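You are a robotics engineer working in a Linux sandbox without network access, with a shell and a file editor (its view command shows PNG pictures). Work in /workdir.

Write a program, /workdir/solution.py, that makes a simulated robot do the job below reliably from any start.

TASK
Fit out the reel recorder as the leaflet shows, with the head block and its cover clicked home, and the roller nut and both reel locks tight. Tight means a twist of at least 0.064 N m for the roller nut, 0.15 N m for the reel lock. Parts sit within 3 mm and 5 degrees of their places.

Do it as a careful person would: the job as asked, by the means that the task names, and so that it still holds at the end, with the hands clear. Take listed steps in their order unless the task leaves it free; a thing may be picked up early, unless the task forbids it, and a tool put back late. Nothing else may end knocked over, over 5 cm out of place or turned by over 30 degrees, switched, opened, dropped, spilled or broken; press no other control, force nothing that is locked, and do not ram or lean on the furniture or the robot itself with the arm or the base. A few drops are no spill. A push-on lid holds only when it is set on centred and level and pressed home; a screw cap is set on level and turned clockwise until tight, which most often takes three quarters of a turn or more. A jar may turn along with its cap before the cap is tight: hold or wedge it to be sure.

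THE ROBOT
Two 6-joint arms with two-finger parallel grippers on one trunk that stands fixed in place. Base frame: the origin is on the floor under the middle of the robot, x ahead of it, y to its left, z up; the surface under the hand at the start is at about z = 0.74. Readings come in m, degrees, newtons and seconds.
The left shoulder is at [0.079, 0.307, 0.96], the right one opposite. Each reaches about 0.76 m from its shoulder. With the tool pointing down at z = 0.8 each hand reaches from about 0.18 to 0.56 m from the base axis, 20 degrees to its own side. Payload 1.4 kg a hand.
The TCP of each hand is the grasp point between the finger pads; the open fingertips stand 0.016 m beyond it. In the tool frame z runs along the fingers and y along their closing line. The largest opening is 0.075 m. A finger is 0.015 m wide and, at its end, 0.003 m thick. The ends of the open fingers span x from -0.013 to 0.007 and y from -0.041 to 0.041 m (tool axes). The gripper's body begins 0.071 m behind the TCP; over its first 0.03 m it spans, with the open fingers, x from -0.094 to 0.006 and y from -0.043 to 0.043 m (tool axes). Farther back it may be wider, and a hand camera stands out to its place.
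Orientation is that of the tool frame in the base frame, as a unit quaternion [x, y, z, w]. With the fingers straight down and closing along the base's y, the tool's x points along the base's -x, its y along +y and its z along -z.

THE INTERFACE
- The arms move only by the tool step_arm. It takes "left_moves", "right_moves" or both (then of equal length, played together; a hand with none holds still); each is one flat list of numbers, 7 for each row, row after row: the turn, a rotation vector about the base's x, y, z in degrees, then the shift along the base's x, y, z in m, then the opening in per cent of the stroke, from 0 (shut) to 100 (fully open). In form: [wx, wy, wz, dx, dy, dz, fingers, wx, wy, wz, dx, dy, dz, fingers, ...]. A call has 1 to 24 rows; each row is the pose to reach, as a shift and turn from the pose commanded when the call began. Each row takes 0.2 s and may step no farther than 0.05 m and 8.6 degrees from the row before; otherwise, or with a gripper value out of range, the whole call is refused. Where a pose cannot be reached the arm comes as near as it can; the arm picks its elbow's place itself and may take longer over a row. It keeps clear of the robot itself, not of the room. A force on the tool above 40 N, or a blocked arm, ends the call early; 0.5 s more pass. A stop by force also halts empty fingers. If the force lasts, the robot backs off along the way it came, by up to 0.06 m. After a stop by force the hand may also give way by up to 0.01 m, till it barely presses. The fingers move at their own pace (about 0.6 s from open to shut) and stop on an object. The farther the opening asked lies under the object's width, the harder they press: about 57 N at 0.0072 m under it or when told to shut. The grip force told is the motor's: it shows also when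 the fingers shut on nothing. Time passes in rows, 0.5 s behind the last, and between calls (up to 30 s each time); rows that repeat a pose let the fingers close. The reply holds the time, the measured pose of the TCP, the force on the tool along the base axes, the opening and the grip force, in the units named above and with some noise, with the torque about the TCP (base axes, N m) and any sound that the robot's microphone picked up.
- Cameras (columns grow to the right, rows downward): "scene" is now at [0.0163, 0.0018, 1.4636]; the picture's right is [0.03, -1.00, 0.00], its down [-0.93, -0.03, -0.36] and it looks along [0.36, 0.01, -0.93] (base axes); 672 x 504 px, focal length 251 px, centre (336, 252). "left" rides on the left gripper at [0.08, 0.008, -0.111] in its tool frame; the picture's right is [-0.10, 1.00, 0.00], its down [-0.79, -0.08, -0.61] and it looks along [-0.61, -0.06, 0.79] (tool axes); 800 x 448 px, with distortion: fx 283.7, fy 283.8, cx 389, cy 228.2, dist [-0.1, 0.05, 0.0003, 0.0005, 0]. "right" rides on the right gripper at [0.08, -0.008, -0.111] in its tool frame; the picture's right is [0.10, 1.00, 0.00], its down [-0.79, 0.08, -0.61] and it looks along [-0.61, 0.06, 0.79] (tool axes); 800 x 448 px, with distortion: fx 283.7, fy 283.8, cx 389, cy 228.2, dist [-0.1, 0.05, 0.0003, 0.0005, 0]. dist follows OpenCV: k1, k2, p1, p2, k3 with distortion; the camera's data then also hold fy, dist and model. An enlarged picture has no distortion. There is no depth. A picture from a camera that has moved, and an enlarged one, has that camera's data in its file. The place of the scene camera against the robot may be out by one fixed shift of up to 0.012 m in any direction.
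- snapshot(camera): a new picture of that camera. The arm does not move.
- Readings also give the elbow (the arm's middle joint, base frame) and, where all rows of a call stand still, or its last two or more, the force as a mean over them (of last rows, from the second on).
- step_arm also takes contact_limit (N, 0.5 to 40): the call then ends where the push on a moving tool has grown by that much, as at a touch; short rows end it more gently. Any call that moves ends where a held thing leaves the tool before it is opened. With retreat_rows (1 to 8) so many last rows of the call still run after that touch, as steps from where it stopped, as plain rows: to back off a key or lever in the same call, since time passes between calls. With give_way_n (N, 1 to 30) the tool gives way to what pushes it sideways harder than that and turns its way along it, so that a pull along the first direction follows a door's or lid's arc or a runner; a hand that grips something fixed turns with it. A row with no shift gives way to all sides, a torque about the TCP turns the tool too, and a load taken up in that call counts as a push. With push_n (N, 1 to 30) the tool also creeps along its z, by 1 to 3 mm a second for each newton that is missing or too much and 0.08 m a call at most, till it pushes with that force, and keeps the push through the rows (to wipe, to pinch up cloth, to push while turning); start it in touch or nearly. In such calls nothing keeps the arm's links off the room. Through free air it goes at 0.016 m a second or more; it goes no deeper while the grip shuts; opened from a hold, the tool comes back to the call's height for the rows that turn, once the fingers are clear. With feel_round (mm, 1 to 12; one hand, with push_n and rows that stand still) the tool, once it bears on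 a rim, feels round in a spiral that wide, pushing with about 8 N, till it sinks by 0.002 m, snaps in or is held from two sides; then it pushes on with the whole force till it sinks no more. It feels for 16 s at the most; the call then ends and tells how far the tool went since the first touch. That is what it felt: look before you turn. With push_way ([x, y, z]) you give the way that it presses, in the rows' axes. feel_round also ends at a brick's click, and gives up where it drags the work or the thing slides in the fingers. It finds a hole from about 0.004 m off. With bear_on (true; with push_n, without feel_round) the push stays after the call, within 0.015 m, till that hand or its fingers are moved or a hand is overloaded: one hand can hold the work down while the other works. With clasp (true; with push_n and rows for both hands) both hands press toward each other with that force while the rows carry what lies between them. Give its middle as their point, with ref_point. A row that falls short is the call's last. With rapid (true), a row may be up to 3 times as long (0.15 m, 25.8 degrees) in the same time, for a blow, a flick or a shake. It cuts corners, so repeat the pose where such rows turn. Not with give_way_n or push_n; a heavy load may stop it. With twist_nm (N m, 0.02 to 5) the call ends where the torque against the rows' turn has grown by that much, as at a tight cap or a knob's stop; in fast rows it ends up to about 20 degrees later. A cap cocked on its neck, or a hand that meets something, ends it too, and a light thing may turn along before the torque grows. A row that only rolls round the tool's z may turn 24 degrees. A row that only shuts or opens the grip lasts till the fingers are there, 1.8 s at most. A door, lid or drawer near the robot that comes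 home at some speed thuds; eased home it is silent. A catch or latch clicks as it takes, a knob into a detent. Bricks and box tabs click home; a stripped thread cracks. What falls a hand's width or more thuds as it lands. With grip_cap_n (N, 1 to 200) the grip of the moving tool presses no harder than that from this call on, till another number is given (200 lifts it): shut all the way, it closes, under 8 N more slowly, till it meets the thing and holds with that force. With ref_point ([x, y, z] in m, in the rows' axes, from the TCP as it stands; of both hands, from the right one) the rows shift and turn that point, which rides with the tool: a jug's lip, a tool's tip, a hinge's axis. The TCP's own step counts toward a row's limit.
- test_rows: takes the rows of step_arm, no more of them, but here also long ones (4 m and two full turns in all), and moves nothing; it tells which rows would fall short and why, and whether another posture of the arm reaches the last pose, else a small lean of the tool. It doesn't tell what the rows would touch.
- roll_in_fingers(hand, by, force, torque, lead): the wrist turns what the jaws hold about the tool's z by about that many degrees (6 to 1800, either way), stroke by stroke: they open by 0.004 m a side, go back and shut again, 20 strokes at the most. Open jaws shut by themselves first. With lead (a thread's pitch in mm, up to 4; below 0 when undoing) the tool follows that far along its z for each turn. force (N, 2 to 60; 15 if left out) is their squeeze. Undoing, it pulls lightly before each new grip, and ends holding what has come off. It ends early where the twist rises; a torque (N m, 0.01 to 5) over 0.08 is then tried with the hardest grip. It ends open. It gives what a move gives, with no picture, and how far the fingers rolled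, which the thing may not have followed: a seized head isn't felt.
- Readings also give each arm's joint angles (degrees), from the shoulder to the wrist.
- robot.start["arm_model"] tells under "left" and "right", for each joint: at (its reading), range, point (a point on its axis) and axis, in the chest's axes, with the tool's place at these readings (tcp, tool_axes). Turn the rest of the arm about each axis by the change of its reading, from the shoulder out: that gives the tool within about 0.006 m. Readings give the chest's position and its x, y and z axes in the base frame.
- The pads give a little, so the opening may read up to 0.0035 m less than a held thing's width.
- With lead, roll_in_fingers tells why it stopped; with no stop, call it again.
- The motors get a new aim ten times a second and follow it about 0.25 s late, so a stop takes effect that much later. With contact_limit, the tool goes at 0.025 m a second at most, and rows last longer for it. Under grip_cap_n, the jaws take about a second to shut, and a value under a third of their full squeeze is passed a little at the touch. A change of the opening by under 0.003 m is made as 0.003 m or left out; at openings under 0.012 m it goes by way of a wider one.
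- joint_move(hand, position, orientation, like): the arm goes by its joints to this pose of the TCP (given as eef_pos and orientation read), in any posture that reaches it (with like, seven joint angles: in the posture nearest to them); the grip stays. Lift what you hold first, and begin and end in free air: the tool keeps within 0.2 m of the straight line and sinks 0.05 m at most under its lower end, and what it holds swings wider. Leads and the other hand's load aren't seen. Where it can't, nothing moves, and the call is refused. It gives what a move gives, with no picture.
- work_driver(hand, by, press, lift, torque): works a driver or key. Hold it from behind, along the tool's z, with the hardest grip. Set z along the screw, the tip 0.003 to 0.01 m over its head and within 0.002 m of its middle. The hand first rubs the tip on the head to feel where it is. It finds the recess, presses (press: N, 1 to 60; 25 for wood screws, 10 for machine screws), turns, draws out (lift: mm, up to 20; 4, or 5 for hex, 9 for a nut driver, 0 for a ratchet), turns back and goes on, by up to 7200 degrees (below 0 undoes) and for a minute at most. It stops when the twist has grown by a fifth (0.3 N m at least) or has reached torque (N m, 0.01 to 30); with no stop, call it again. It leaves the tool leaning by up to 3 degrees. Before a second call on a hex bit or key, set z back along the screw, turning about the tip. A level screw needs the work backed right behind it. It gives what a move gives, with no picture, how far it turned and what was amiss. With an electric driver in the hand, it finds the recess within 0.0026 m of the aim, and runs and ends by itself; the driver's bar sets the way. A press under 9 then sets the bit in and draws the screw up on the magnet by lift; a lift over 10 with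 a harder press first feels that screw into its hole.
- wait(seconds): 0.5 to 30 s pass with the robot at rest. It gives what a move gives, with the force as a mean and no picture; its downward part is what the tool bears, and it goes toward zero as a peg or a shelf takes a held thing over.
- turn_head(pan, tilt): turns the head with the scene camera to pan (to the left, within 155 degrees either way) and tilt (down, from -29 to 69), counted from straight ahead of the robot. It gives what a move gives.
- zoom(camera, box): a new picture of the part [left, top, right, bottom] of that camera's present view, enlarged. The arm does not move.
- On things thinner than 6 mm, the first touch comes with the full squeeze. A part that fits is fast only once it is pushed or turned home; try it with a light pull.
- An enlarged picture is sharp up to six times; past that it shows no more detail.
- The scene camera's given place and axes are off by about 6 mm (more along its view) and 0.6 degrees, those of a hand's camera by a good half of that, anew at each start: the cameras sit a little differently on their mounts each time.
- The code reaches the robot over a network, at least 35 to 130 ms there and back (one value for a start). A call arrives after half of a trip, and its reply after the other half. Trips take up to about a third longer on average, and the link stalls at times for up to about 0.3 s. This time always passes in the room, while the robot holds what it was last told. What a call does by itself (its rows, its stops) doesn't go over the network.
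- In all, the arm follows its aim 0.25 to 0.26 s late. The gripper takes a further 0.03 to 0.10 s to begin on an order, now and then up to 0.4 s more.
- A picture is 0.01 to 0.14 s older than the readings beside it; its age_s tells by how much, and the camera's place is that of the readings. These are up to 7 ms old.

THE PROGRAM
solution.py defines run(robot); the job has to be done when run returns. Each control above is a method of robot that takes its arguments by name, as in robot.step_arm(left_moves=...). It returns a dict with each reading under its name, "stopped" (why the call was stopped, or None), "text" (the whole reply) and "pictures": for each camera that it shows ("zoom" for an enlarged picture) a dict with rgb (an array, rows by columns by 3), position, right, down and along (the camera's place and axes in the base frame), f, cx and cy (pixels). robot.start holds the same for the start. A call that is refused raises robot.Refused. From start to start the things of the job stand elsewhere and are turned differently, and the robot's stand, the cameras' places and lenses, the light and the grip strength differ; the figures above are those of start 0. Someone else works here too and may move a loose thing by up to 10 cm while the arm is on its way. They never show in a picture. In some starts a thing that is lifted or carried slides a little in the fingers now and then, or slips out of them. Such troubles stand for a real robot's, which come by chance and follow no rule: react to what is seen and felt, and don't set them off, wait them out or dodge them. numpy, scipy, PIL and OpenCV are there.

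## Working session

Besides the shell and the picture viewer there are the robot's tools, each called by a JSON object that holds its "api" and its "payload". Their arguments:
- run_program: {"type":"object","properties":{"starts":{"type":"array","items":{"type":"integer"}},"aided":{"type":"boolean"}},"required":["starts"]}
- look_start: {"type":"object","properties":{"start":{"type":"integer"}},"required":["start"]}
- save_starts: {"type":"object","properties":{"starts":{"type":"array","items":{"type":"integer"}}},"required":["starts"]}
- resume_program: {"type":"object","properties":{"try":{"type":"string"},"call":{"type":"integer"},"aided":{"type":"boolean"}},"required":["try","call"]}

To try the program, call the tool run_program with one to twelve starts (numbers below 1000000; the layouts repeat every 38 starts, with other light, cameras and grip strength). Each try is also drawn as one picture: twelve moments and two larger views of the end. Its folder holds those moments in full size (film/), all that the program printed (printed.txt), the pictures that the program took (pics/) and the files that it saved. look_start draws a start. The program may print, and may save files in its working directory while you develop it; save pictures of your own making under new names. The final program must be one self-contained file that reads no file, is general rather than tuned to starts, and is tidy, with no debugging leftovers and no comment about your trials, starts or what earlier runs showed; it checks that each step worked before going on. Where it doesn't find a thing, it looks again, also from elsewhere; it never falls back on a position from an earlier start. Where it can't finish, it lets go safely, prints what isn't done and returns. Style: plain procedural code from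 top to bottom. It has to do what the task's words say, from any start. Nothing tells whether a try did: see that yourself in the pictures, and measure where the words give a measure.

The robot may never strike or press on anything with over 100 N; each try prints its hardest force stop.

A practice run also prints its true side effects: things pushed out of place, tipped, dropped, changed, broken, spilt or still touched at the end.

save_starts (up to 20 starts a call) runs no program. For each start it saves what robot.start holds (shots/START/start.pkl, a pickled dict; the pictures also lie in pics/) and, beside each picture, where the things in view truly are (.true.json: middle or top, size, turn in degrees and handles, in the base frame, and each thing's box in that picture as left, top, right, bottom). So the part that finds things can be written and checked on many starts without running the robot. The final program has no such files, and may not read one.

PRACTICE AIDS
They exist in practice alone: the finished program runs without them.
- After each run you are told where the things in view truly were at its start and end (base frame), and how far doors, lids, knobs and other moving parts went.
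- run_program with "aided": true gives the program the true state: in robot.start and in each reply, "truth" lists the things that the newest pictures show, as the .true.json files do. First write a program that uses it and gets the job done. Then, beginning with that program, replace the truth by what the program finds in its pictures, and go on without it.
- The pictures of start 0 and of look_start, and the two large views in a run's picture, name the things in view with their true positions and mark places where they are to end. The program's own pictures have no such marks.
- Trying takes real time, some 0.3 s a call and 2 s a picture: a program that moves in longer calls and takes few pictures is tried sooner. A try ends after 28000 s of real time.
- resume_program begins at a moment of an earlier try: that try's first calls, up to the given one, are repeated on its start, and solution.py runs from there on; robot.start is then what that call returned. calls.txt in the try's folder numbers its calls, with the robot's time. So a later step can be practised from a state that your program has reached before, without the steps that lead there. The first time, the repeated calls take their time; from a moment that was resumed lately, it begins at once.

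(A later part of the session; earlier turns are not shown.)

View /workdir/tmp/m.png

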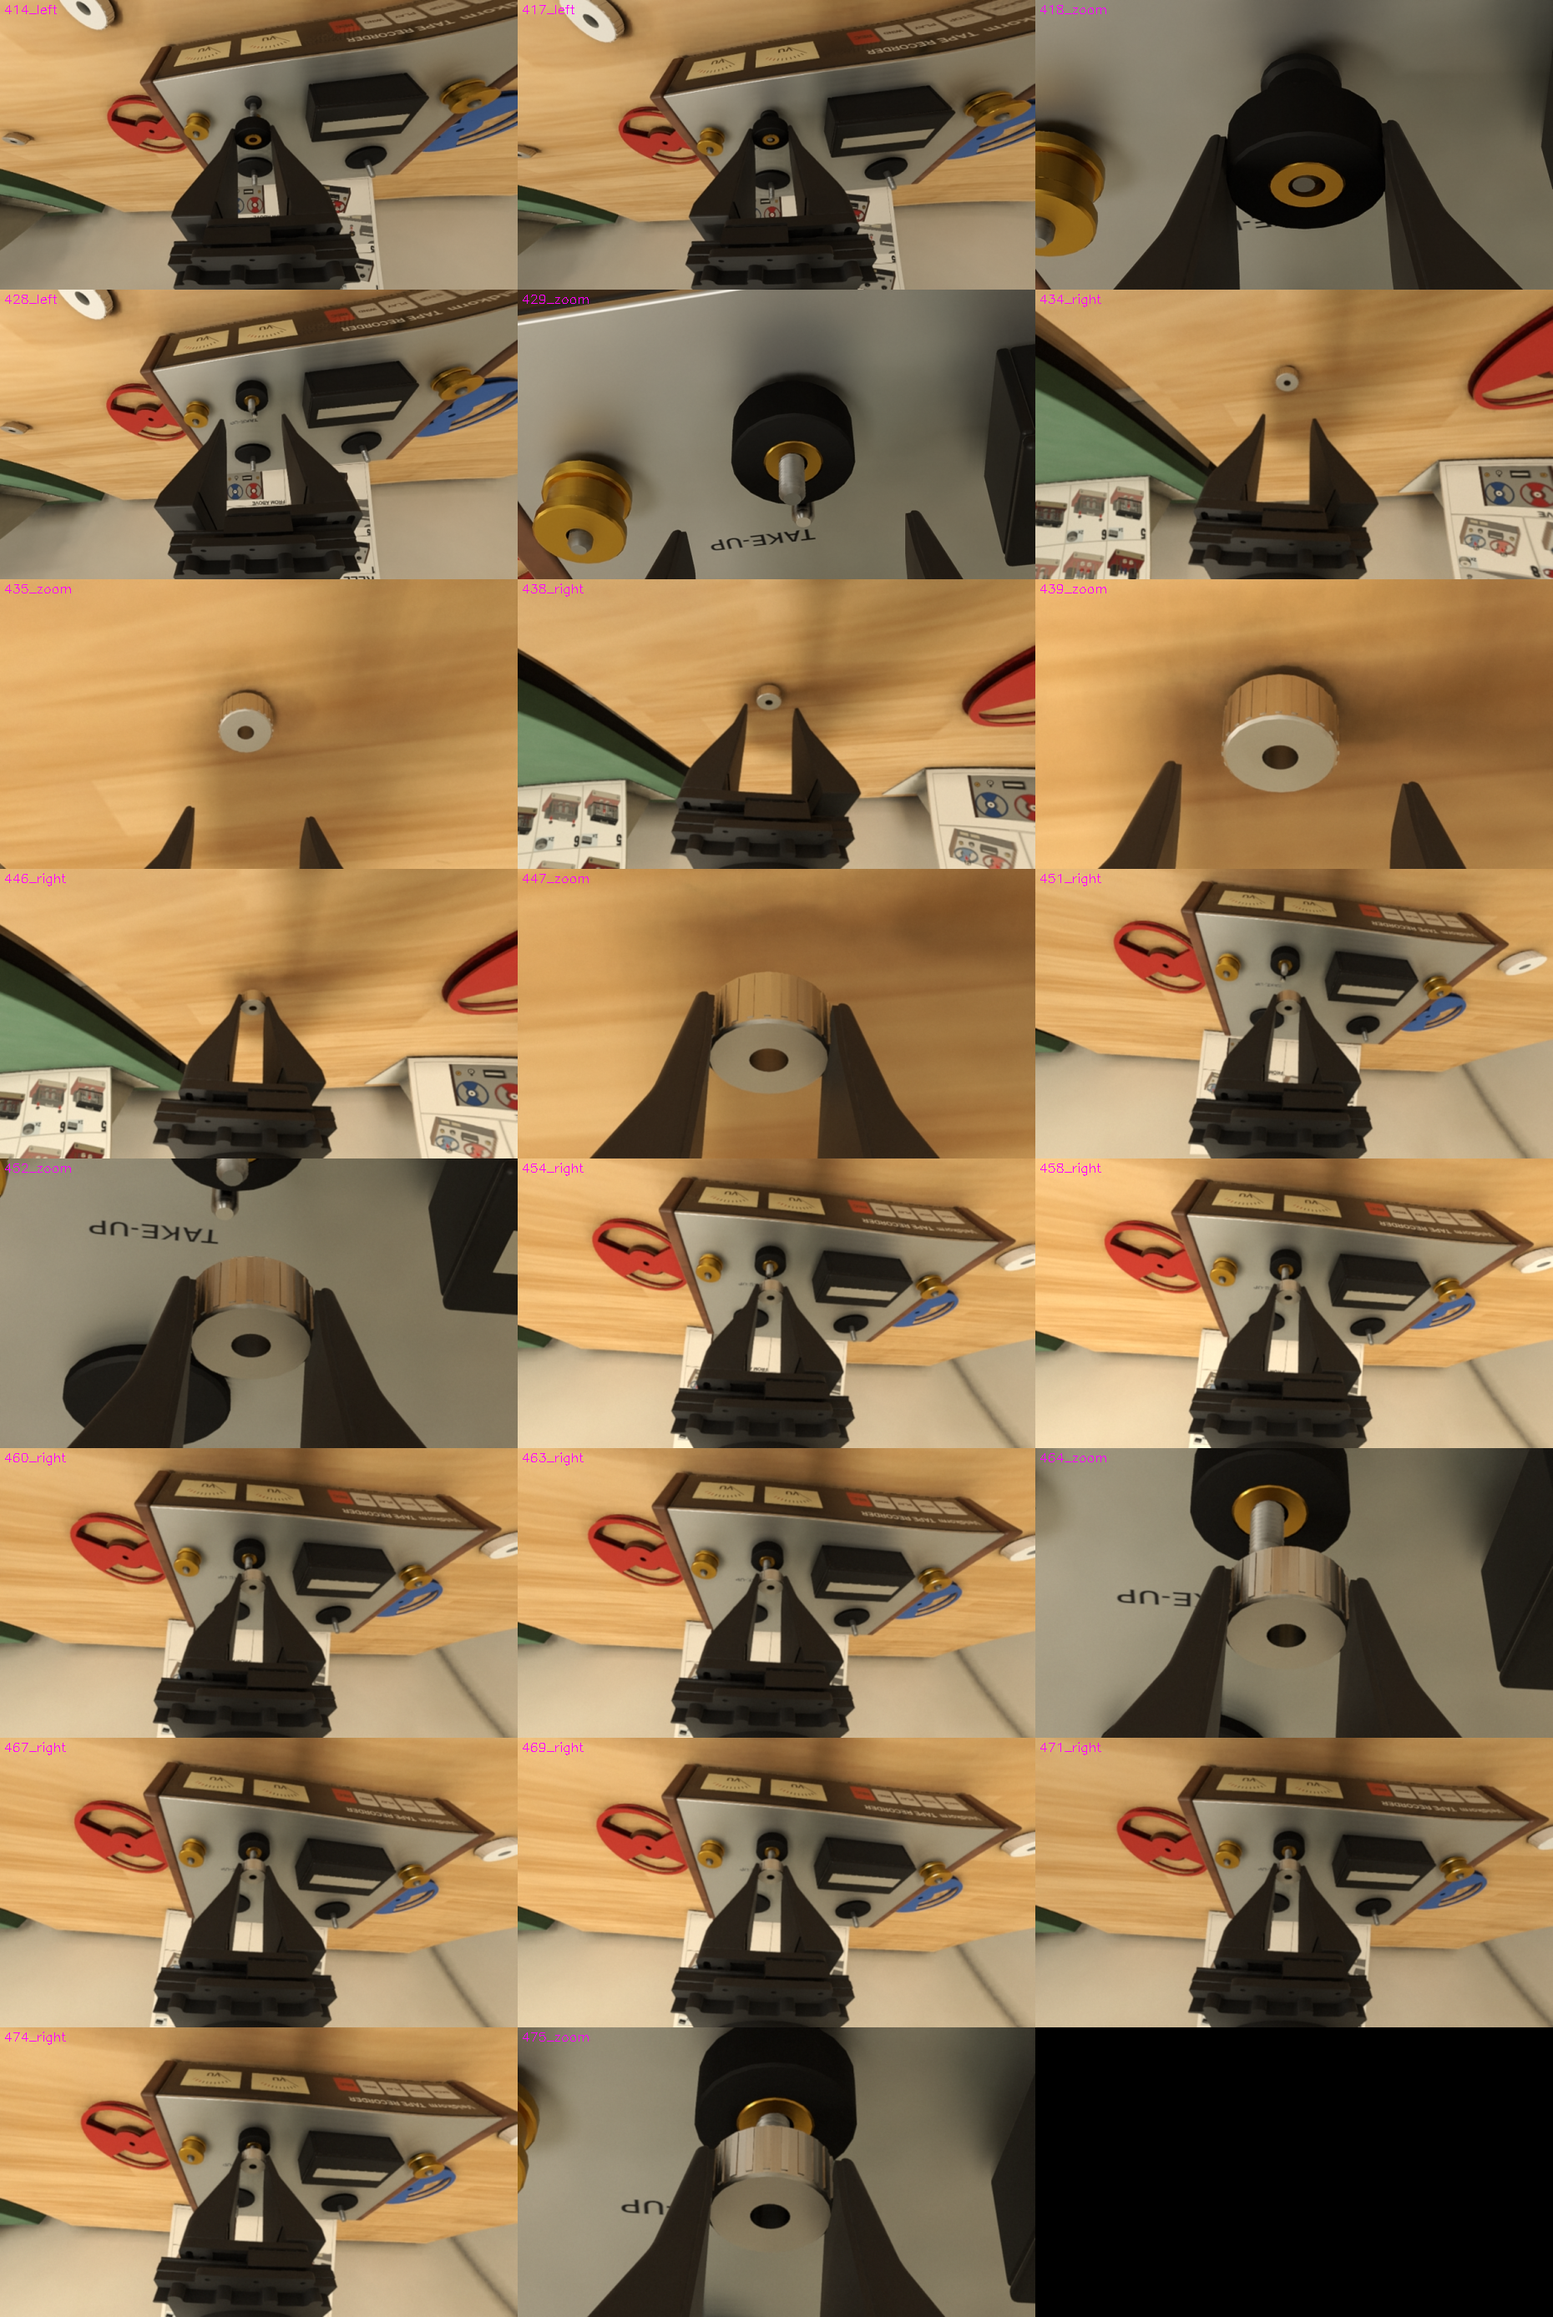

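```bash
cd /workdir && python3 - <<'E'
import cv2,numpy as np,glob
ids=[600,650,701,720,889,907,947,954,958,1077,1099,1129,1191,1215,1260,1430]
ims=[]
for i in ids:
    f=[g for g in glob.glob(f'runs/033_start68/pics/{i}_*.png')][0]
    im=cv2.resize(cv2.imread(f),(600,336)); cv2.putText(im,f.split('/')[-1],(4,16),0,0.5,(255,0,255),1); ims.append(im)
while len(ims)%3: ims.append(np.zeros_like(ims[0]))
cv2.imwrite('tmp/m.png',np.vstack([np.hstack(ims[i:i+3]) for i in range(0,len(ims),3)]))
E
sed -n 1555,1760p runs/033_start68/log.txt | cut -c1-210
```

```text
FITTED reel lock 0.68 289 [ 0.06  0.34  8.01 -0.8  -0.03  0.  ] True
travel left 0 0 0.0 [-22.09  60.86  22.08  84.97 -27.09 -60.49]
[891 t1418 l send5] p [578.86 138.1  882.86] lag [ 0.23  0.86 -0.22  0.18 -0.75 -0.62] F [-13.7, 6.9, -3.0] op 46.9  
[892 t1420 l send7] p [580.12 135.07 867.21] lag [-0.12 -1.17  1.6  -1.3  -0.87 -0.51] F [7.6, -3.8, 1.2] op 46.9  
[893 t1422 l send3] p [580.43 135.29 866.3 ] lag [-0.05 -0.24  0.27 -0.11 -0.07 -0.  ] F [-0.5, 0.4, 0.6] op 55.0  
[894 t1423 l send6] p [586.14 133.53 904.36] lag [-0.04  0.25  1.76  0.32  0.03 -0.02] F [-0.1, 0.2, 2.1] op 55.0  
  pic 268 (call 896) snapshot {'camera': 'left'}
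  deck 0.89 417 [-0.61  0.36 -0.35 -0.69  0.75  0.25] [0.14 0.2  0.24 0.14 0.11 0.13]
  pic 269 (call 897) zoom {'camera': 'left', 'box': [266, 34, 534, 184]}
FITTED reel lock 0.67 270 [ 0.03  0.21  8.09 -1.18 -0.12  0.  ] True
STROKES left 36 120 22.8
travel left 0 0 0.0 [-23.49  52.18  40.28  69.76 -30.96 -54.66]
[898 t1427 l send6] p [569.1  141.02 880.41] lag [-0.31 -0.85 -1.11 -1.35 -1.04 -0.12] F [-2.7, 1.5, -3.1] op 46.9  
  pic 270 (call 900) snapshot {'camera': 'left'}
  deck 0.77 560 [ 0.05 -0.28 -0.2  -0.35  0.55  0.21] [0.11 0.2  0.17 0.09 0.09 0.12]
  pic 271 (call 901) zoom {'camera': 'left', 'box': [254, 71, 506, 212]}
FITTED reel lock 0.69 295 [ 0.19  0.12  7.52 -0.75  0.26 -0.  ] True
travel left 0 0 0.0 [-23.53  52.17  40.22  69.97 -31.04 -54.93]
[902 t1431 l send5] p [577.75 136.89 882.46] lag [-0.26  0.87 -0.44  0.33 -0.83 -0.55] F [-10.6, 6.3, -1.3] op 46.9  
[903 t1433 l send7] p [579.23 138.68 859.24] lag [ 0.11  0.9   1.63 -1.31 -0.82 -0.01] F [1.5, -1.0, 3.5] op 46.9  
  settle 0 [-1.36 -0.62 -0.98  0.15 -0.15 -0.1 ]
[904 t1435 l send6] p [577.35 139.9  857.36] lag [-0.01  0.05 -0.44 -0.06  0.09  0.03] F [2.0, -0.4, -0.1] op 28.8 {'grip_cap_n': 25} 
[904 t1435 l gripped0] p [577.35 139.9  857.36] lag [-0.01  0.05 -0.44 -0.06  0.09  0.03] F [2.0, -0.4, -0.1] op 28.8  
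[905 t1440 l send21] p [582.1  146.88 855.71] lag [ 0.46  1.91 -0.56  1.19 -0.04  1.64] F [-14.0, -0.8, 0.6] op 28.5 {'twist_nm': 0.22499999999999998} 
  stroke False turned 119 total 119 [0.12, 0.21, 0.06] None
[906 t1442 l send3] p [581.29 145.95 854.34] lag [ 0.1  -0.17  0.04 -0.16 -0.08 -0.41] F [-7.7, 1.2, -1.0] op 42.6  
[907 t1446 l send21] p [577.73 135.73 857.18] lag [-0.13  1.13 -0.81  0.74 -0.79 -0.64] F [-11.6, 6.2, -0.5] op 42.6  
[908 t1448 l send4] p [576.83 139.27 856.53] lag [ 0.16 -1.63  0.48  0.41 -0.79 -0.46] F [10.9, -6.4, -0.7] op 42.6  
  settle 0 [ 1.12 -1.24  1.34  0.07 -0.35 -0.15]
[909 t1449 l send5] p [577.74 137.66 856.37] lag [ 0.08 -0.29  0.03 -0.79  0.59  0.54] F [0.1, 0.0, 0.1] op 42.6  
  settle 1 [ 0.16  0.45  1.5   0.12 -0.31  0.43]
[910 t1451 l send6] p [576.25 138.55 856.1 ] lag [ 0.03 -0.02  0.04 -0.46  0.2   0.03] F [-3.0, 2.4, 0.1] op 28.1 {'grip_cap_n': 25} 
[910 t1451 l gripped0] p [576.25 138.55 856.1 ] lag [ 0.03 -0.02  0.04 -0.46  0.2   0.03] F [-3.0, 2.4, 0.1] op 28.1  
[911 t1458 l send21] p [581.71 147.8  854.86] lag [ 0.45  1.88 -0.52  0.93  0.18  1.14] F [-14.1, 0.9, 0.6] op 28.1 {'twist_nm': 0.22499999999999998} 
  stroke False turned 119 total 239 [0.07, -0.01, 0.09] None
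[912 t1459 l send3] p [580.11 147.36 851.66] lag [ 0.08 -0.23 -0.22 -0.07 -0.02 -0.27] F [-5.6, 0.7, -2.0] op 43.0  
[913 t1464 l send21] p [576.93 137.04 855.32] lag [-0.24  1.51 -1.84  1.5  -0.9  -0.85] F [-11.4, 7.5, -0.6] op 43.0  
[914 t1465 l send4] p [578.13 138.98 856.14] lag [ 0.12  1.01 -0.57  0.34 -0.81 -0.42] F [-10.5, 5.1, -1.1] op 43.0  
  settle 0 [-0.22 -0.92  1.31  0.16 -0.23 -0.21]
[915 t1467 l send6] p [577.44 138.68 856.34] lag [ 0.06  0.05 -0.03 -0.12 -0.01 -0.13] F [-5.8, 2.8, -0.6] op 28.5 {'grip_cap_n': 25} 
[915 t1467 l gripped0] p [577.44 138.68 856.34] lag [ 0.06  0.05 -0.03 -0.12 -0.01 -0.13] F [-5.8, 2.8, -0.6] op 28.5  
[916 t1474 l send21] p [581.9  147.1  855.13] lag [ 0.43  1.42  0.48  0.2  -0.16  0.78] F [-14.3, 0.1, 0.3] op 28.5 {'twist_nm': 0.22499999999999998} 
  stroke False turned 120 total 359 [0.14, 0.05, 0.08] None
[917 t1475 l send3] p [581.79 147.1  853.31] lag [-0.02 -0.2  -0.02  0.07 -0.08 -0.14] F [-5.6, 0.3, -1.4] op 43.5  
[918 t1480 l send21] p [577.52 135.82 856.51] lag [-0.13  1.33 -1.17  1.01 -0.81 -0.69] F [-12.2, 7.0, -1.0] op 43.5  
[919 t1481 l send4] p [578.53 138.39 856.14] lag [ 0.19  0.96 -0.42  0.32 -0.72 -0.39] F [-10.1, 6.2, -0.3] op 43.5  
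  settle 0 [-0.66 -0.34  0.87  0.13 -0.11 -0.2 ]
[920 t1483 l send6] p [577.02 138.86 856.38] lag [ 0.05  0.11 -0.1  -0.32  0.1  -0.05] F [-4.2, 2.2, 0.2] op 29.0 {'grip_cap_n': 25} 
[920 t1483 l gripped0] p [577.02 138.86 856.38] lag [ 0.05  0.11 -0.1  -0.32  0.1  -0.05] F [-4.2, 2.2, 0.2] op 29.0  
[921 t1490 l send21] p [581.98 147.4  854.96] lag [ 0.43  2.02 -0.64  1.08 -0.    1.22] F [-12.5, -0.5, 0.7] op 28.8 {'twist_nm': 0.22499999999999998} 
  stroke False turned 120 total 478 [0.16, 0.14, 0.11] None
[922 t1492 l send3] p [581.19 147.49 851.98] lag [-0.02 -0.46  0.25 -0.3  -0.12 -0.46] F [-10.1, 1.5, -2.5] op 42.8  
[923 t1496 l send21] p [577.91 136.75 855.09] lag [-0.26  1.19 -1.1   1.   -0.87 -0.59] F [-11.8, 7.0, -0.9] op 42.8  
[924 t1498 l send4] p [578.75 139.   856.39] lag [ 0.07 -1.71 -0.68  0.53 -0.92 -0.46] F [-1.9, 1.4, -3.5] op 42.8  
  settle 0 [-0.9  -0.88  0.21  0.33 -0.05 -0.19]
[925 t1500 l send6] p [577.93 139.61 855.72] lag [ 0.04 -0.13  0.12 -0.3   0.19 -0.08] F [-4.8, 2.2, -0.5] op 29.0 {'grip_cap_n': 25} 
[925 t1500 l gripped0] p [577.93 139.61 855.72] lag [ 0.04 -0.13  0.12 -0.3   0.19 -0.08] F [-4.8, 2.2, -0.5] op 29.0  
[926 t1505 l send21] p [582.09 146.79 854.39] lag [ 0.45  1.91 -0.5   1.12 -0.13  1.56] F [-13.1, 0.5, 0.6] op 29.2 {'twist_nm': 0.22499999999999998} 
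  stroke False turned 119 total 598 [0.13, 0.04, 0.11] None
[927 t1506 l send3] p [579.59 146.27 850.96] lag [ 0.08 -0.12 -0.49 -0.09 -0.09 -0.39] F [1.4, -0.3, 0.9] op 43.0  
[928 t1511 l send21] p [577.43 135.73 854.4 ] lag [-0.15  1.16 -1.1   1.01 -0.92 -0.82] F [-11.8, 6.7, 0.0] op 43.0  
[929 t1512 l send4] p [579.74 137.89 859.33] lag [ 0.13 -1.69  0.    0.05 -0.92 -0.43] F [-4.5, 2.2, -3.6] op 43.0  
  settle 0 [-1.98  0.27 -3.15  0.43  0.17 -0.16]
[930 t1514 l send5] p [579.14 136.66 858.75] lag [ 0.11 -0.08  0.89  0.07 -0.01 -0.44] F [1.2, -0.7, 0.4] op 43.0  
  settle 1 [-1.4   1.58 -2.57  0.76  0.33 -0.65]
[931 t1515 l send5] p [578.14 137.77 855.6 ] lag [ 0.    1.1   0.1  -0.13  0.01  0.37] F [-7.3, 3.5, -0.1] op 43.0  
  settle 2 [-0.16  0.25  0.6  -0.16 -0.56  0.68]
[932 t1517 l send6] p [576.83 139.06 855.36] lag [-0.01  0.07 -0.14 -0.27  0.2  -0.04] F [-1.3, 0.3, 0.5] op 28.8 {'grip_cap_n': 25} 
[932 t1517 l gripped0] p [576.83 139.06 855.36] lag [-0.01  0.07 -0.14 -0.27  0.2  -0.04] F [-1.3, 0.3, 0.5] op 28.8  
[933 t1522 l send21] p [582.08 147.28 854.02] lag [0.49 1.58 0.25 0.48 0.17 1.32] F [-13.0, -0.2, 0.4] op 28.3 {'twist_nm': 0.22499999999999998} 
  stroke False turned 119 total 717 [0.17, 0.19, 0.07] None
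[934 t1523 l send3] p [580.67 146.44 848.9 ] lag [ 0.09 -0.65  0.15 -0.19 -0.11 -0.48] F [-8.9, 0.0, -2.7] op 43.5  
[935 t1528 l send21] p [576.83 136.64 854.21] lag [-0.2   1.51 -1.71  1.35 -0.91 -0.85] F [-11.6, 6.2, -1.3] op 43.5  
[936 t1530 l send4] p [577.92 138.58 854.01] lag [ 0.16  0.94 -0.52  0.29 -0.84 -0.39] F [-11.4, 6.4, -1.4] op 43.5  
  settle 0 [ 0.02 -0.52  1.78  0.17 -0.3  -0.19]
[937 t1531 l send6] p [577.21 138.36 854.19] lag [ 0.09  0.02  0.   -0.16  0.12 -0.07] F [-8.7, 4.2, -0.2] op 28.1 {'grip_cap_n': 25} 
[937 t1531 l gripped0] p [577.21 138.36 854.19] lag [ 0.09  0.02  0.   -0.16  0.12 -0.07] F [-8.7, 4.2, -0.2] op 28.1  
[938 t1538 l send21] p [581.48 147.57 852.9 ] lag [ 0.47  1.71 -0.16  0.63  0.16  1.22] F [-3.9, -0.8, 2.3] op 28.1 {'twist_nm': 0.22499999999999998} 
  stroke False turned 120 total 836 [0.12, 0.17, 0.08] None
[939 t1539 l send3] p [582.18 147.67 853.25] lag [-0.02 -0.06  0.19 -0.06 -0.01 -0.39] F [-3.6, 0.0, -1.5] op 43.0  
[940 t1544 l send21] p [577.53 136.25 854.47] lag [-0.23  1.1  -0.73  0.61 -1.02 -0.83] F [-10.7, 6.4, -0.1] op 43.0  
[941 t1545 l send4] p [578.64 139.   855.32] lag [ 0.08 -1.58  0.6  -0.5  -0.9  -0.47] F [8.2, -4.3, -0.3] op 43.0  
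  settle 0 [-0.82 -0.88  0.04  0.34  0.03 -0.18]
[942 t1547 l send6] p [577.51 139.77 854.52] lag [ 0.03 -0.11  0.07 -0.33  0.18 -0.11] F [4.3, -2.6, 1.5] op 29.0 {'grip_cap_n': 25} 
[942 t1547 l gripped0] p [577.51 139.77 854.52] lag [ 0.03 -0.11  0.07 -0.33  0.18 -0.11] F [4.3, -2.6, 1.5] op 29.0  
[943 t1553 l send21] p [581.9  147.18 853.36] lag [0.48 1.53 0.37 0.31 0.09 1.15] F [-14.2, 0.0, -0.2] op 28.8 {'twist_nm': 0.22499999999999998} 
  stroke False turned 120 total 956 [0.16, 0.16, 0.09] None
[944 t1555 l send3] p [581.69 145.23 853.86] lag [ 0.2   0.17 -0.24  0.24 -0.02  0.02] F [-4.9, 0.0, -0.9] op 42.8  
[945 t1559 l send21] p [578.21 135.86 854.06] lag [-0.2   0.93 -0.45  0.54 -0.93 -0.76] F [-11.1, 6.2, -1.5] op 42.8  
[946 t1561 l send4] p [578.22 138.68 854.36] lag [ 0.12 -1.79  0.91 -0.84 -0.94 -0.48] F [5.8, -3.8, 0.0] op 42.8  
  settle 0 [-0.32 -0.57  0.6   0.28 -0.2  -0.13]
[947 t1562 l send6] p [577.22 139.48 853.99] lag [ 0.02 -0.07  0.08 -0.33  0.15 -0.16] F [2.1, -1.5, 0.8] op 29.0 {'grip_cap_n': 25} 
[947 t1562 l gripped0] p [577.22 139.48 853.99] lag [ 0.02 -0.07  0.08 -0.33  0.15 -0.16] F [2.1, -1.5, 0.8] op 29.0  
[948 t1569 l send21] p [581.68 147.6  852.49] lag [ 0.39  2.04 -0.79  1.13 -0.1   1.24] F [-11.6, 0.6, 1.5] op 29.0 {'twist_nm': 0.22499999999999998} 
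  stroke False turned 120 total 1076 [0.21, 0.19, 0.06] None
[949 t1570 l send3] p [580.49 146.87 849.91] lag [ 0.1  -0.13 -0.3   0.06 -0.01 -0.38] F [-2.4, -0.3, 0.0] op 43.0  
[950 t1575 l send21] p [578.5  135.97 853.4 ] lag [-0.22  1.01 -0.69  0.87 -0.94 -0.91] F [-11.2, 8.3, -1.0] op 43.0  
[951 t1577 l send4] p [577.44 139.3  853.78] lag [ 0.07 -1.57  0.5   0.51 -0.99 -0.53] F [5.6, -3.2, -2.2] op 43.0  
  settle 0 [ 0.48 -1.19  0.77  0.28 -0.28 -0.11]
[952 t1578 l send6] p [576.73 138.77 853.3 ] lag [ 0.11 -0.18  0.26 -0.34  0.08 -0.05] F [-6.0, 3.3, -0.7] op 28.5 {'grip_cap_n': 25} 
[952 t1578 l gripped0] p [576.73 138.77 853.3 ] lag [ 0.11 -0.18  0.26 -0.34  0.08 -0.05] F [-6.0, 3.3, -0.7] op 28.5  
[953 t1585 l send21] p [581.59 147.61 851.66] lag [ 0.42  1.82 -0.41  0.94  0.06  1.74] F [-7.1, 0.1, 1.4] op 28.5 {'twist_nm': 0.22499999999999998} 
  stroke False turned 119 total 1195 [0.15, 0.25, 0.1] None
[954 t1586 l send3] p [581.57 146.65 850.95] lag [ 0.12 -0.09  0.03  0.02  0.03 -0.33] F [-2.9, 0.9, -0.8] op 42.6  
[955 t1591 l send21] p [577.61 136.65 852.42] lag [-0.25  1.34 -1.44  1.36 -1.01 -1.2 ] F [-10.9, 6.8, -1.3] op 42.6  
[956 t1592 l send4] p [578.51 138.59 852.36] lag [ 0.16  0.96 -0.61  0.57 -0.8  -0.69] F [-4.9, 2.2, 0.1] op 42.6  
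  settle 0 [-0.63 -0.54  1.76  0.08 -0.19  0.04]
[957 t1594 l send6] p [577.61 138.57 852.22] lag [ 0.06  0.01 -0.02 -0.22  0.08  0.14] F [-6.8, 4.1, 0.3] op 28.3 {'grip_cap_n': 25} 
[957 t1594 l gripped0] p [577.61 138.57 852.22] lag [ 0.06  0.01 -0.02 -0.22  0.08  0.14] F [-6.8, 4.1, 0.3] op 28.3  
[958 t1600 l send21] p [581.77 146.29 851.1 ] lag [ 0.47  1.95 -0.79  1.32 -0.25  1.45] F [-13.2, 0.3, 1.2] op 28.1 {'twist_nm': 0.22499999999999998} 
  stroke False turned 120 total 1314 [0.06, 0.14, 0.1] None
[959 t1602 l send3] p [579.75 146.07 846.94] lag [ 0.05 -0.36 -0.17 -0.2  -0.09 -0.53] F [-4.6, 0.3, -0.9] op 43.0  
[960 t1606 l send21] p [577.72 137.58 851.85] lag [-0.33  1.46 -1.72  1.55 -0.91 -0.96] F [-10.9, 6.6, -1.4] op 43.0  
[961 t1608 l send4] p [578.11 137.37 852.14] lag [-0.34  0.91 -0.44  0.36 -0.9  -0.48] F [-10.8, 7.2, -1.0] op 43.0  
  settle 0 [-0.21  0.73  1.57  0.22 -0.24  0.01]
[962 t1609 l send6] p [577.32 138.59 851.91] lag [-0.06  0.06 -0.12 -0.16  0.07 -0.06] F [-5.5, 2.9, 0.2] op 29.0 {'grip_cap_n': 25} 
[962 t1609 l gripped0] p [577.32 138.59 851.91] lag [-0.06  0.06 -0.12 -0.16  0.07 -0.06] F [-5.5, 2.9, 0.2] op 29.0  
[963 t1616 l send21] p [582.26 146.79 850.97] lag [ 0.47  1.65 -0.08  0.84 -0.06  1.34] F [-14.1, 0.2, 0.3] op 29.0 {'twist_nm': 0.22499999999999998} 
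  stroke False turned 120 total 1434 [0.16, 0.17, 0.07] None
[964 t1618 l send3] p [582.27 146.19 851.36] lag [ 0.04 -0.07  0.22 -0.18 -0.1  -0.24] F [-8.9, 0.6, -1.3] op 43.0  
[965 t1623 l send21] p [577.73 137.18 851.54] lag [-0.31  1.41 -1.58  1.44 -0.97 -0.95] F [-10.4, 5.9, -1.0] op 43.0  
[966 t1624 l send4] p [577.52 138.07 851.06] lag [-0.07  1.13 -1.02  0.77 -0.88 -0.73] F [-11.6, 6.7, -1.2] op 43.0  
  settle 0 [ 0.38  0.01  2.23  0.11 -0.27  0.18]
[967 t1626 l send5] p [577.62 138.49 851.97] lag [-0.06 -1.67 -0.28  0.09 -0.06  0.63] F [-1.9, 0.5, -2.6] op 43.0  
  settle 1 [ 0.27 -0.4   1.33  0.13 -0.24  0.3 ]
[968 t1627 l send6] p [577.32 138.39 851.64] lag [ 0.03 -0.08  0.09 -0.13  0.01 -0.03] F [-6.8, 4.4, 0.9] op 29.0 {'grip_cap_n': 25} 
[968 t1627 l gripped0] p [577.32 138.39 851.64] lag [ 0.03 -0.08  0.09 -0.13  0.01 -0.03] F [-6.8, 4.4, 0.9] op 29.0  
[969 t1635 l send21] p [582.26 146.78 850.22] lag [ 0.46  1.39  0.35  0.47 -0.14  0.93] F [-13.2, 0.5, 0.3] op 29.0 {'twist_nm': 0.22499999999999998} 
  stroke False turned 120 total 1553 [0.08, 0.06, 0.09] None
[970 t1636 l send3] p [581.34 145.85 847.03] lag [ 0.1  -0.5   0.28 -0.23 -0.07 -0.29] F [-11.5, 1.6, -2.4] op 43.0  
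[971 t1640 l send21] p [577.31 136.45 852.31] lag [-0.21  1.41 -1.29  1.02 -0.89 -0.67] F [-11.2, 6.8, -1.6] op 43.0  
[972 t1642 l send4] p [578.2  138.39 851.39] lag [ 0.17  0.71 -0.01 -0.13 -0.8  -0.25] F [-11.4, 6.3, -1.2] op 43.0  
  settle 0 [-0.24 -0.34  1.5   0.15 -0.36 -0.29]
[973 t1644 l send6] p [576.8  138.76 851.35] lag [ 0.05  0.09 -0.13 -0.25  0.08 -0.02] F [-4.6, 3.0, 0.6] op 28.1 {'grip_cap_n': 25} 
[973 t1644 l gripped0] p [576.8  138.76 851.35] lag [ 0.05  0.09 -0.13 -0.25  0.08 -0.02] F [-4.6, 3.0, 0.6] op 28.1  
[974 t1648 l send21] p [581.68 147.58 850.1 ] lag [0.46 1.49 0.3  0.41 0.17 1.65] F [-7.8, 0.7, 2.2] op 28.1 {'twist_nm': 0.22499999999999998} 
  stroke False turned 119 total 1673 [0.16, 0.26, 0.09] None
[975 t1650 l send3] p [582.18 146.56 850.22] lag [ 0.1  -0.11  0.22 -0.05 -0.01 -0.4 ] F [-8.5, 1.5, -1.8] op 43.0  
[976 t1654 l send21] p [577.91 136.56 851.45] lag [-0.27  1.45 -1.52  1.42 -0.99 -0.84] F [-10.9, 6.0, 0.2] op 43.0  
[977 t1656 l send4] p [578.9  138.72 850.62] lag [ 0.09  0.77 -0.23  0.27 -0.92 -0.49] F [-12.3, 5.1, -1.3] op 43.0  
  settle 0 [-0.98 -0.63  1.85  0.23 -0.27 -0.15]
[978 t1657 l send5] p [578.88 136.36 853.44] lag [-0.31  0.01  0.03 -0.03 -1.    0.38] F [-4.9, 4.2, -1.7] op 43.0  
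  settle 1 [-1.11  1.58 -1.03 -0.33  0.04  0.46]
[979 t1659 l send5] p [577.87 137.64 853.1 ] lag [-0.05 -0.14 -0.19  0.7  -0.72 -0.56] F [-2.3, 1.5, -0.9] op 43.0  
  settle 2 [-0.05  0.25 -0.69 -0.16  0.13 -0.77]
[980 t1661 l send6] p [577.55 138.63 852.84] lag [-0.05 -0.1   0.15 -0.26  0.1  -0.05] F [-6.4, 3.3, -0.2] op 28.8 {'grip_cap_n': 25} 
[980 t1661 l gripped0] p [577.55 138.63 852.84] lag [-0.05 -0.1   0.15 -0.26  0.1  -0.05] F [-6.4, 3.3, -0.2] op 28.8  
[981 t1667 l send21] p [581.79 146.68 851.23] lag [ 0.48  2.15 -0.73  1.12 -0.11  1.26] F [-12.8, 0.4, 1.3] op 28.5 {'twist_nm': 0.22499999999999998} 
  stroke False turned 120 total 1793 [0.08, 0.1, 0.08] None
[982 t1668 l send3] p [581.17 146.05 849.75] lag [ 0.07 -0.51  0.69 -0.61 -0.07 -0.42] F [-5.7, -0.6, -1.5] op 42.6  
[983 t1673 l send21] p [577.4  136.26 850.71] lag [-0.21  1.34 -1.33  1.19 -1.   -0.99] F [-11.3, 6.5, -1.5] op 42.6  
[984 t1674 l send4] p [579.2  138.2  850.53] lag [ 0.14  0.68  0.01  0.18 -0.91 -0.69] F [-11.0, 5.8, -1.1] op 42.6  
  settle 0 [-1.28 -0.13  1.52  0.15 -0.28  0.06]
[985 t1676 l send6] p [577.42 139.19 850.54] lag [ 0.04  0.06 -0.05 -0.46  0.18 -0.07] F [-7.5, 3.7, 0.4] op 29.0 {'grip_cap_n': 25} 
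[985 t1676 l gripped0] p [577.42 139.19 850.54] lag [ 0.04  0.06 -0.05 -0.46  0.18 -0.07] F [-7.5, 3.7, 0.4] op 29.0  
[986 t1681 l send21] p [582.07 146.89 849.16] lag [ 0.48  1.66 -0.11  0.83 -0.01  1.4 ] F [-13.4, -0.2, 1.5] op 29.2 {'twist_nm': 0.22499999999999998} 
  stroke False turned 119 total 1913 [0.14, 0.2, 0.08] None
[987 t1682 l send3] p [581.06 146.48 846.87] lag [ 0.04 -0.35  0.2  -0.33 -0.12 -0.57] F [-8.9, 1.1, -1.3] op 43.0  
[988 t1687 l send21] p [577.71 136.65 851.03] lag [-0.27  1.37 -1.22  1.06 -1.02 -0.87] F [-12.4, 6.1, -1.3] op 43.0  
[989 t1688 l send4] p [578.51 139.11 850.63] lag [ 0.07  0.89 -0.24  0.1  -0.92 -0.49] F [-10.9, 5.8, -1.1] op 43.0  
  settle 0 [-0.57 -1.03  1.02  0.21 -0.32 -0.17]
[990 t1690 l send6] p [577.5  138.99 850.79] lag [ 0.09  0.07 -0.07 -0.17  0.1  -0.06] F [-6.3, 3.7, -0.1] op 28.3 {'grip_cap_n': 25} 
[990 t1690 l gripped0] p [577.5  138.99 850.79] lag [ 0.09  0.07 -0.07 -0.17  0.1  -0.06] F [-6.3, 3.7, -0.1] op 28.3  
[991 t1696 l send21] p [581.96 147.02 849.1 ] lag [ 0.41  2.15 -1.07  1.59 -0.16  1.94] F [-12.8, -0.2, 1.0] op 28.3 {'twist_nm': 0.22499999999999998} 
  stroke False turned 119 total 2032 [0.1, 0.34, 0.09] None
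[992 t1697 l send3] p [580.95 146.09 846.56] lag [ 0.11 -0.36  0.16 -0.22 -0.05 -0.39] F [-9.5, 1.3, -1.8] op 43.2  
[993 t1702 l send21] p [577.71 136.36 849.94] lag [-0.24  1.4  -1.46  1.38 -1.01 -1.04] F [-10.6, 6.5, -0.3] op 43.2  
[994 t1703 l send4] p [578.11 138.82 848.32] lag [ 0.1   0.94 -0.76  0.64 -0.99 -0.65] F [-11.0, 6.0, -1.2] op 43.2  
  settle 0 [-0.17 -0.72  2.91  0.22 -0.35  0.02]
[995 t1705 l send5] p [577.43 137.91 849.46] lag [ 0.1  -1.73 -0.29  0.14  0.68  0.19] F [1.5, -0.1, -3.5] op 43.2  
  settle 1 [ 0.53  0.19  1.78 -0.06 -0.63  1.14]
[996 t1707 l send6] p [577.02 138.9  848.83] lag [-0.05 -0.12  0.1  -0.23  0.1  -0.03] F [-2.8, 1.9, -0.2] op 28.3 {'grip_cap_n': 25} 
[996 t1707 l gripped0] p [577.02 138.9  848.83] lag [-0.05 -0.12  0.1  -0.23  0.1  -0.03] F [-2.8, 1.9, -0.2] op 28.3  
[997 t1713 l send21] p [581.77 147.18 847.49] lag [ 0.52  2.03 -0.99  1.38  0.18  1.13] F [-14.1, 0.6, 1.1] op 28.3 {'twist_nm': 0.22499999999999998} 
  stroke False turned 119 total 2150 [0.15, 0.11, 0.08] None
[998 t1714 l send3] p [580.68 146.84 846.61] lag [ 0.05 -0.19  0.2  -0.4  -0.04 -0.31] F [-8.3, 0.8, -1.2] op 43.2  
[999 t1719 l send21] p [577.69 136.14 850.1 ] lag [-0.18  1.35 -1.25  1.14 -0.88 -0.84] F [-11.0, 6.4, -0.3] op 43.2  
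[1000 t1720 l send4] p [577.8  138.89 849.62] lag [ 0.16  1.07 -0.64  0.32 -0.78 -0.46] F [-12.2, 6.8, -1.1] op 43.2  
  settle 0 [ 0.11 -0.85  1.18  0.1  -0.26 -0.15]
[1001 t1722 l send6] p [577.09 138.86 849.69] lag [ 0.06  0.09 -0.14 -0.03  0.09 -0.08] F [-2.8, 1.9, 0.0] op 29.0 {'grip_cap_n': 25} 
[1001 t1722 l gripped0] p [577.09 138.86 849.69] lag [ 0.06  0.09 -0.14 -0.03  0.09 -0.08] F [-2.8, 1.9, 0.0] op 29.0  
[1002 t1725 l send21] p [576.98 142.85 849.04] lag [  6.41  22.76 -41.9   45.77  29.68  64.77] F [-0.7, 1.1, 0.7] op 29.0 {'twist_nm': 0.22499999999999998} stopped in row 11 (left hand): the torque grew by the 
  stroke True turned 60 total 2210 [-0.05, -0.19, -0.44] stopped in row 11 (left hand): the torque grew by the amount asked; the commanded pose is now the measured one
[1003 t1726 l send3] p [577.24 143.94 849.01] lag [ 0.06  0.    0.01 -0.    1.2   2.3 ] F [1.6, 0.5, 0.9] op 43.0  
[1004 t1727 l bearings0] p [577.25 144.06 849.01] lag [-0.05  0.   -0.01  0.   -0.12 -0.01] F [-0.4, 0.4, 0.0] op 43.0  
[1005 t1730 l send12] p [576.82 137.66 849.42] lag [-0.36  1.7  -1.92  1.43 -1.08 -0.85] F [-10.6, 6.0, -1.8] op 43.0  
[1006 t1731 l send4] p [576.81 137.57 849.52] lag [-0.33  1.63 -1.74  1.22 -0.99 -0.56] F [-10.7, 6.5, -0.3] op 43.0  
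  settle 0 [ 1.01  0.6   1.25  0.37 -0.05  0.11]
[1007 t1733 l send6] p [577.13 138.68 850.  ] lag [-0.12 -0.08  0.29 -0.29 -0.01 -0.09] F [0.3, -0.6, 0.6] op 28.3 {'grip_cap_n': 25} 
[1007 t1733 l gripped0] p [577.13 138.68 850.  ] lag [-0.12 -0.08  0.29 -0.29 -0.01 -0.09] F [0.3, -0.6, 0.6] op 28.3  
[1008 t1734 l send21] p [577.9  139.28 849.99] lag [ 12.97  14.21 -24.47  24.39  62.8  120.15] F [-9.8, 7.0, 0.0] op 28.1 {'twist_nm': 0.22499999999999998} stopped in row 3 (left hand): the torque grew by the a
  stroke True turned 4 total 2214 [-0.08, -0.16, -0.4] stopped in row 3 (left hand): the torque grew by the amount asked; the commanded pose is now the measured one
[1009 t1736 l send3] p [574.89 140.13 849.91] lag [ 0.06 -0.18  0.58 -1.69  0.36  1.99] F [-9.9, 4.7, -2.0] op 43.0  
[1010 t1736 l bearings0] p [574.8  140.42 850.04] lag [-0.04  0.09 -0.13  0.07 -0.06  0.02] F [-1.8, 0.2, -1.2] op 43.0  
[1011 t1738 l send4] p [577.11 136.55 850.21] lag [-0.21  1.49 -1.35  0.98 -0.88 -0.57] F [-11.6, 5.7, -1.0] op 43.0  
[1012 t1739 l send3] p [576.7  137.04 850.47] lag [-0.03 -0.02  0.13 -0.28 -0.01 -0.03] F [-1.3, 1.3, 0.7] op 51.1  
[1013 t1741 l send6] p [575.68 138.57 882.95] lag [-0.13 -1.47 -1.63  0.97 -0.08 -0.09] F [-1.8, 0.4, -4.6] op 51.1  
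  pic 272 (call 1015) snapshot {'camera': 'left'}
  deck 0.86 551 [-0.97 -1.01  0.6  -0.27  0.31  0.35] [0.09 0.16 0.15 0.07 0.08 0.1 ]
  pic 273 (call 1016) zoom {'camera': 'left', 'box': [259, 65, 516, 210]}
FITTED reel lock 0.64 284 [-0.29 -0.07  0.49  0.07 -0.72  0.  ] True
STEP reel lock True call 1016 t 1742.0 cpu 201
PLAN reel lock right 36 11.6 False call 1016
travel left 0 0 0.0 [74.51 -2.64 92.32 93.05 -0.7  -1.31]
[1017 t1746 l send13] p [406.7  489.33 956.51] lag [ 0.06 -0.79  0.34  1.1   1.04  0.95] F [6.4, 2.8, 1.9] op 51.1  
[1018 t1749 l send12] p [117.73 513.6  990.93] lag [ 0.34 -0.97  0.81  0.69  0.46  0.34] F [1.9, 4.9, 2.7] op 51.1  
```

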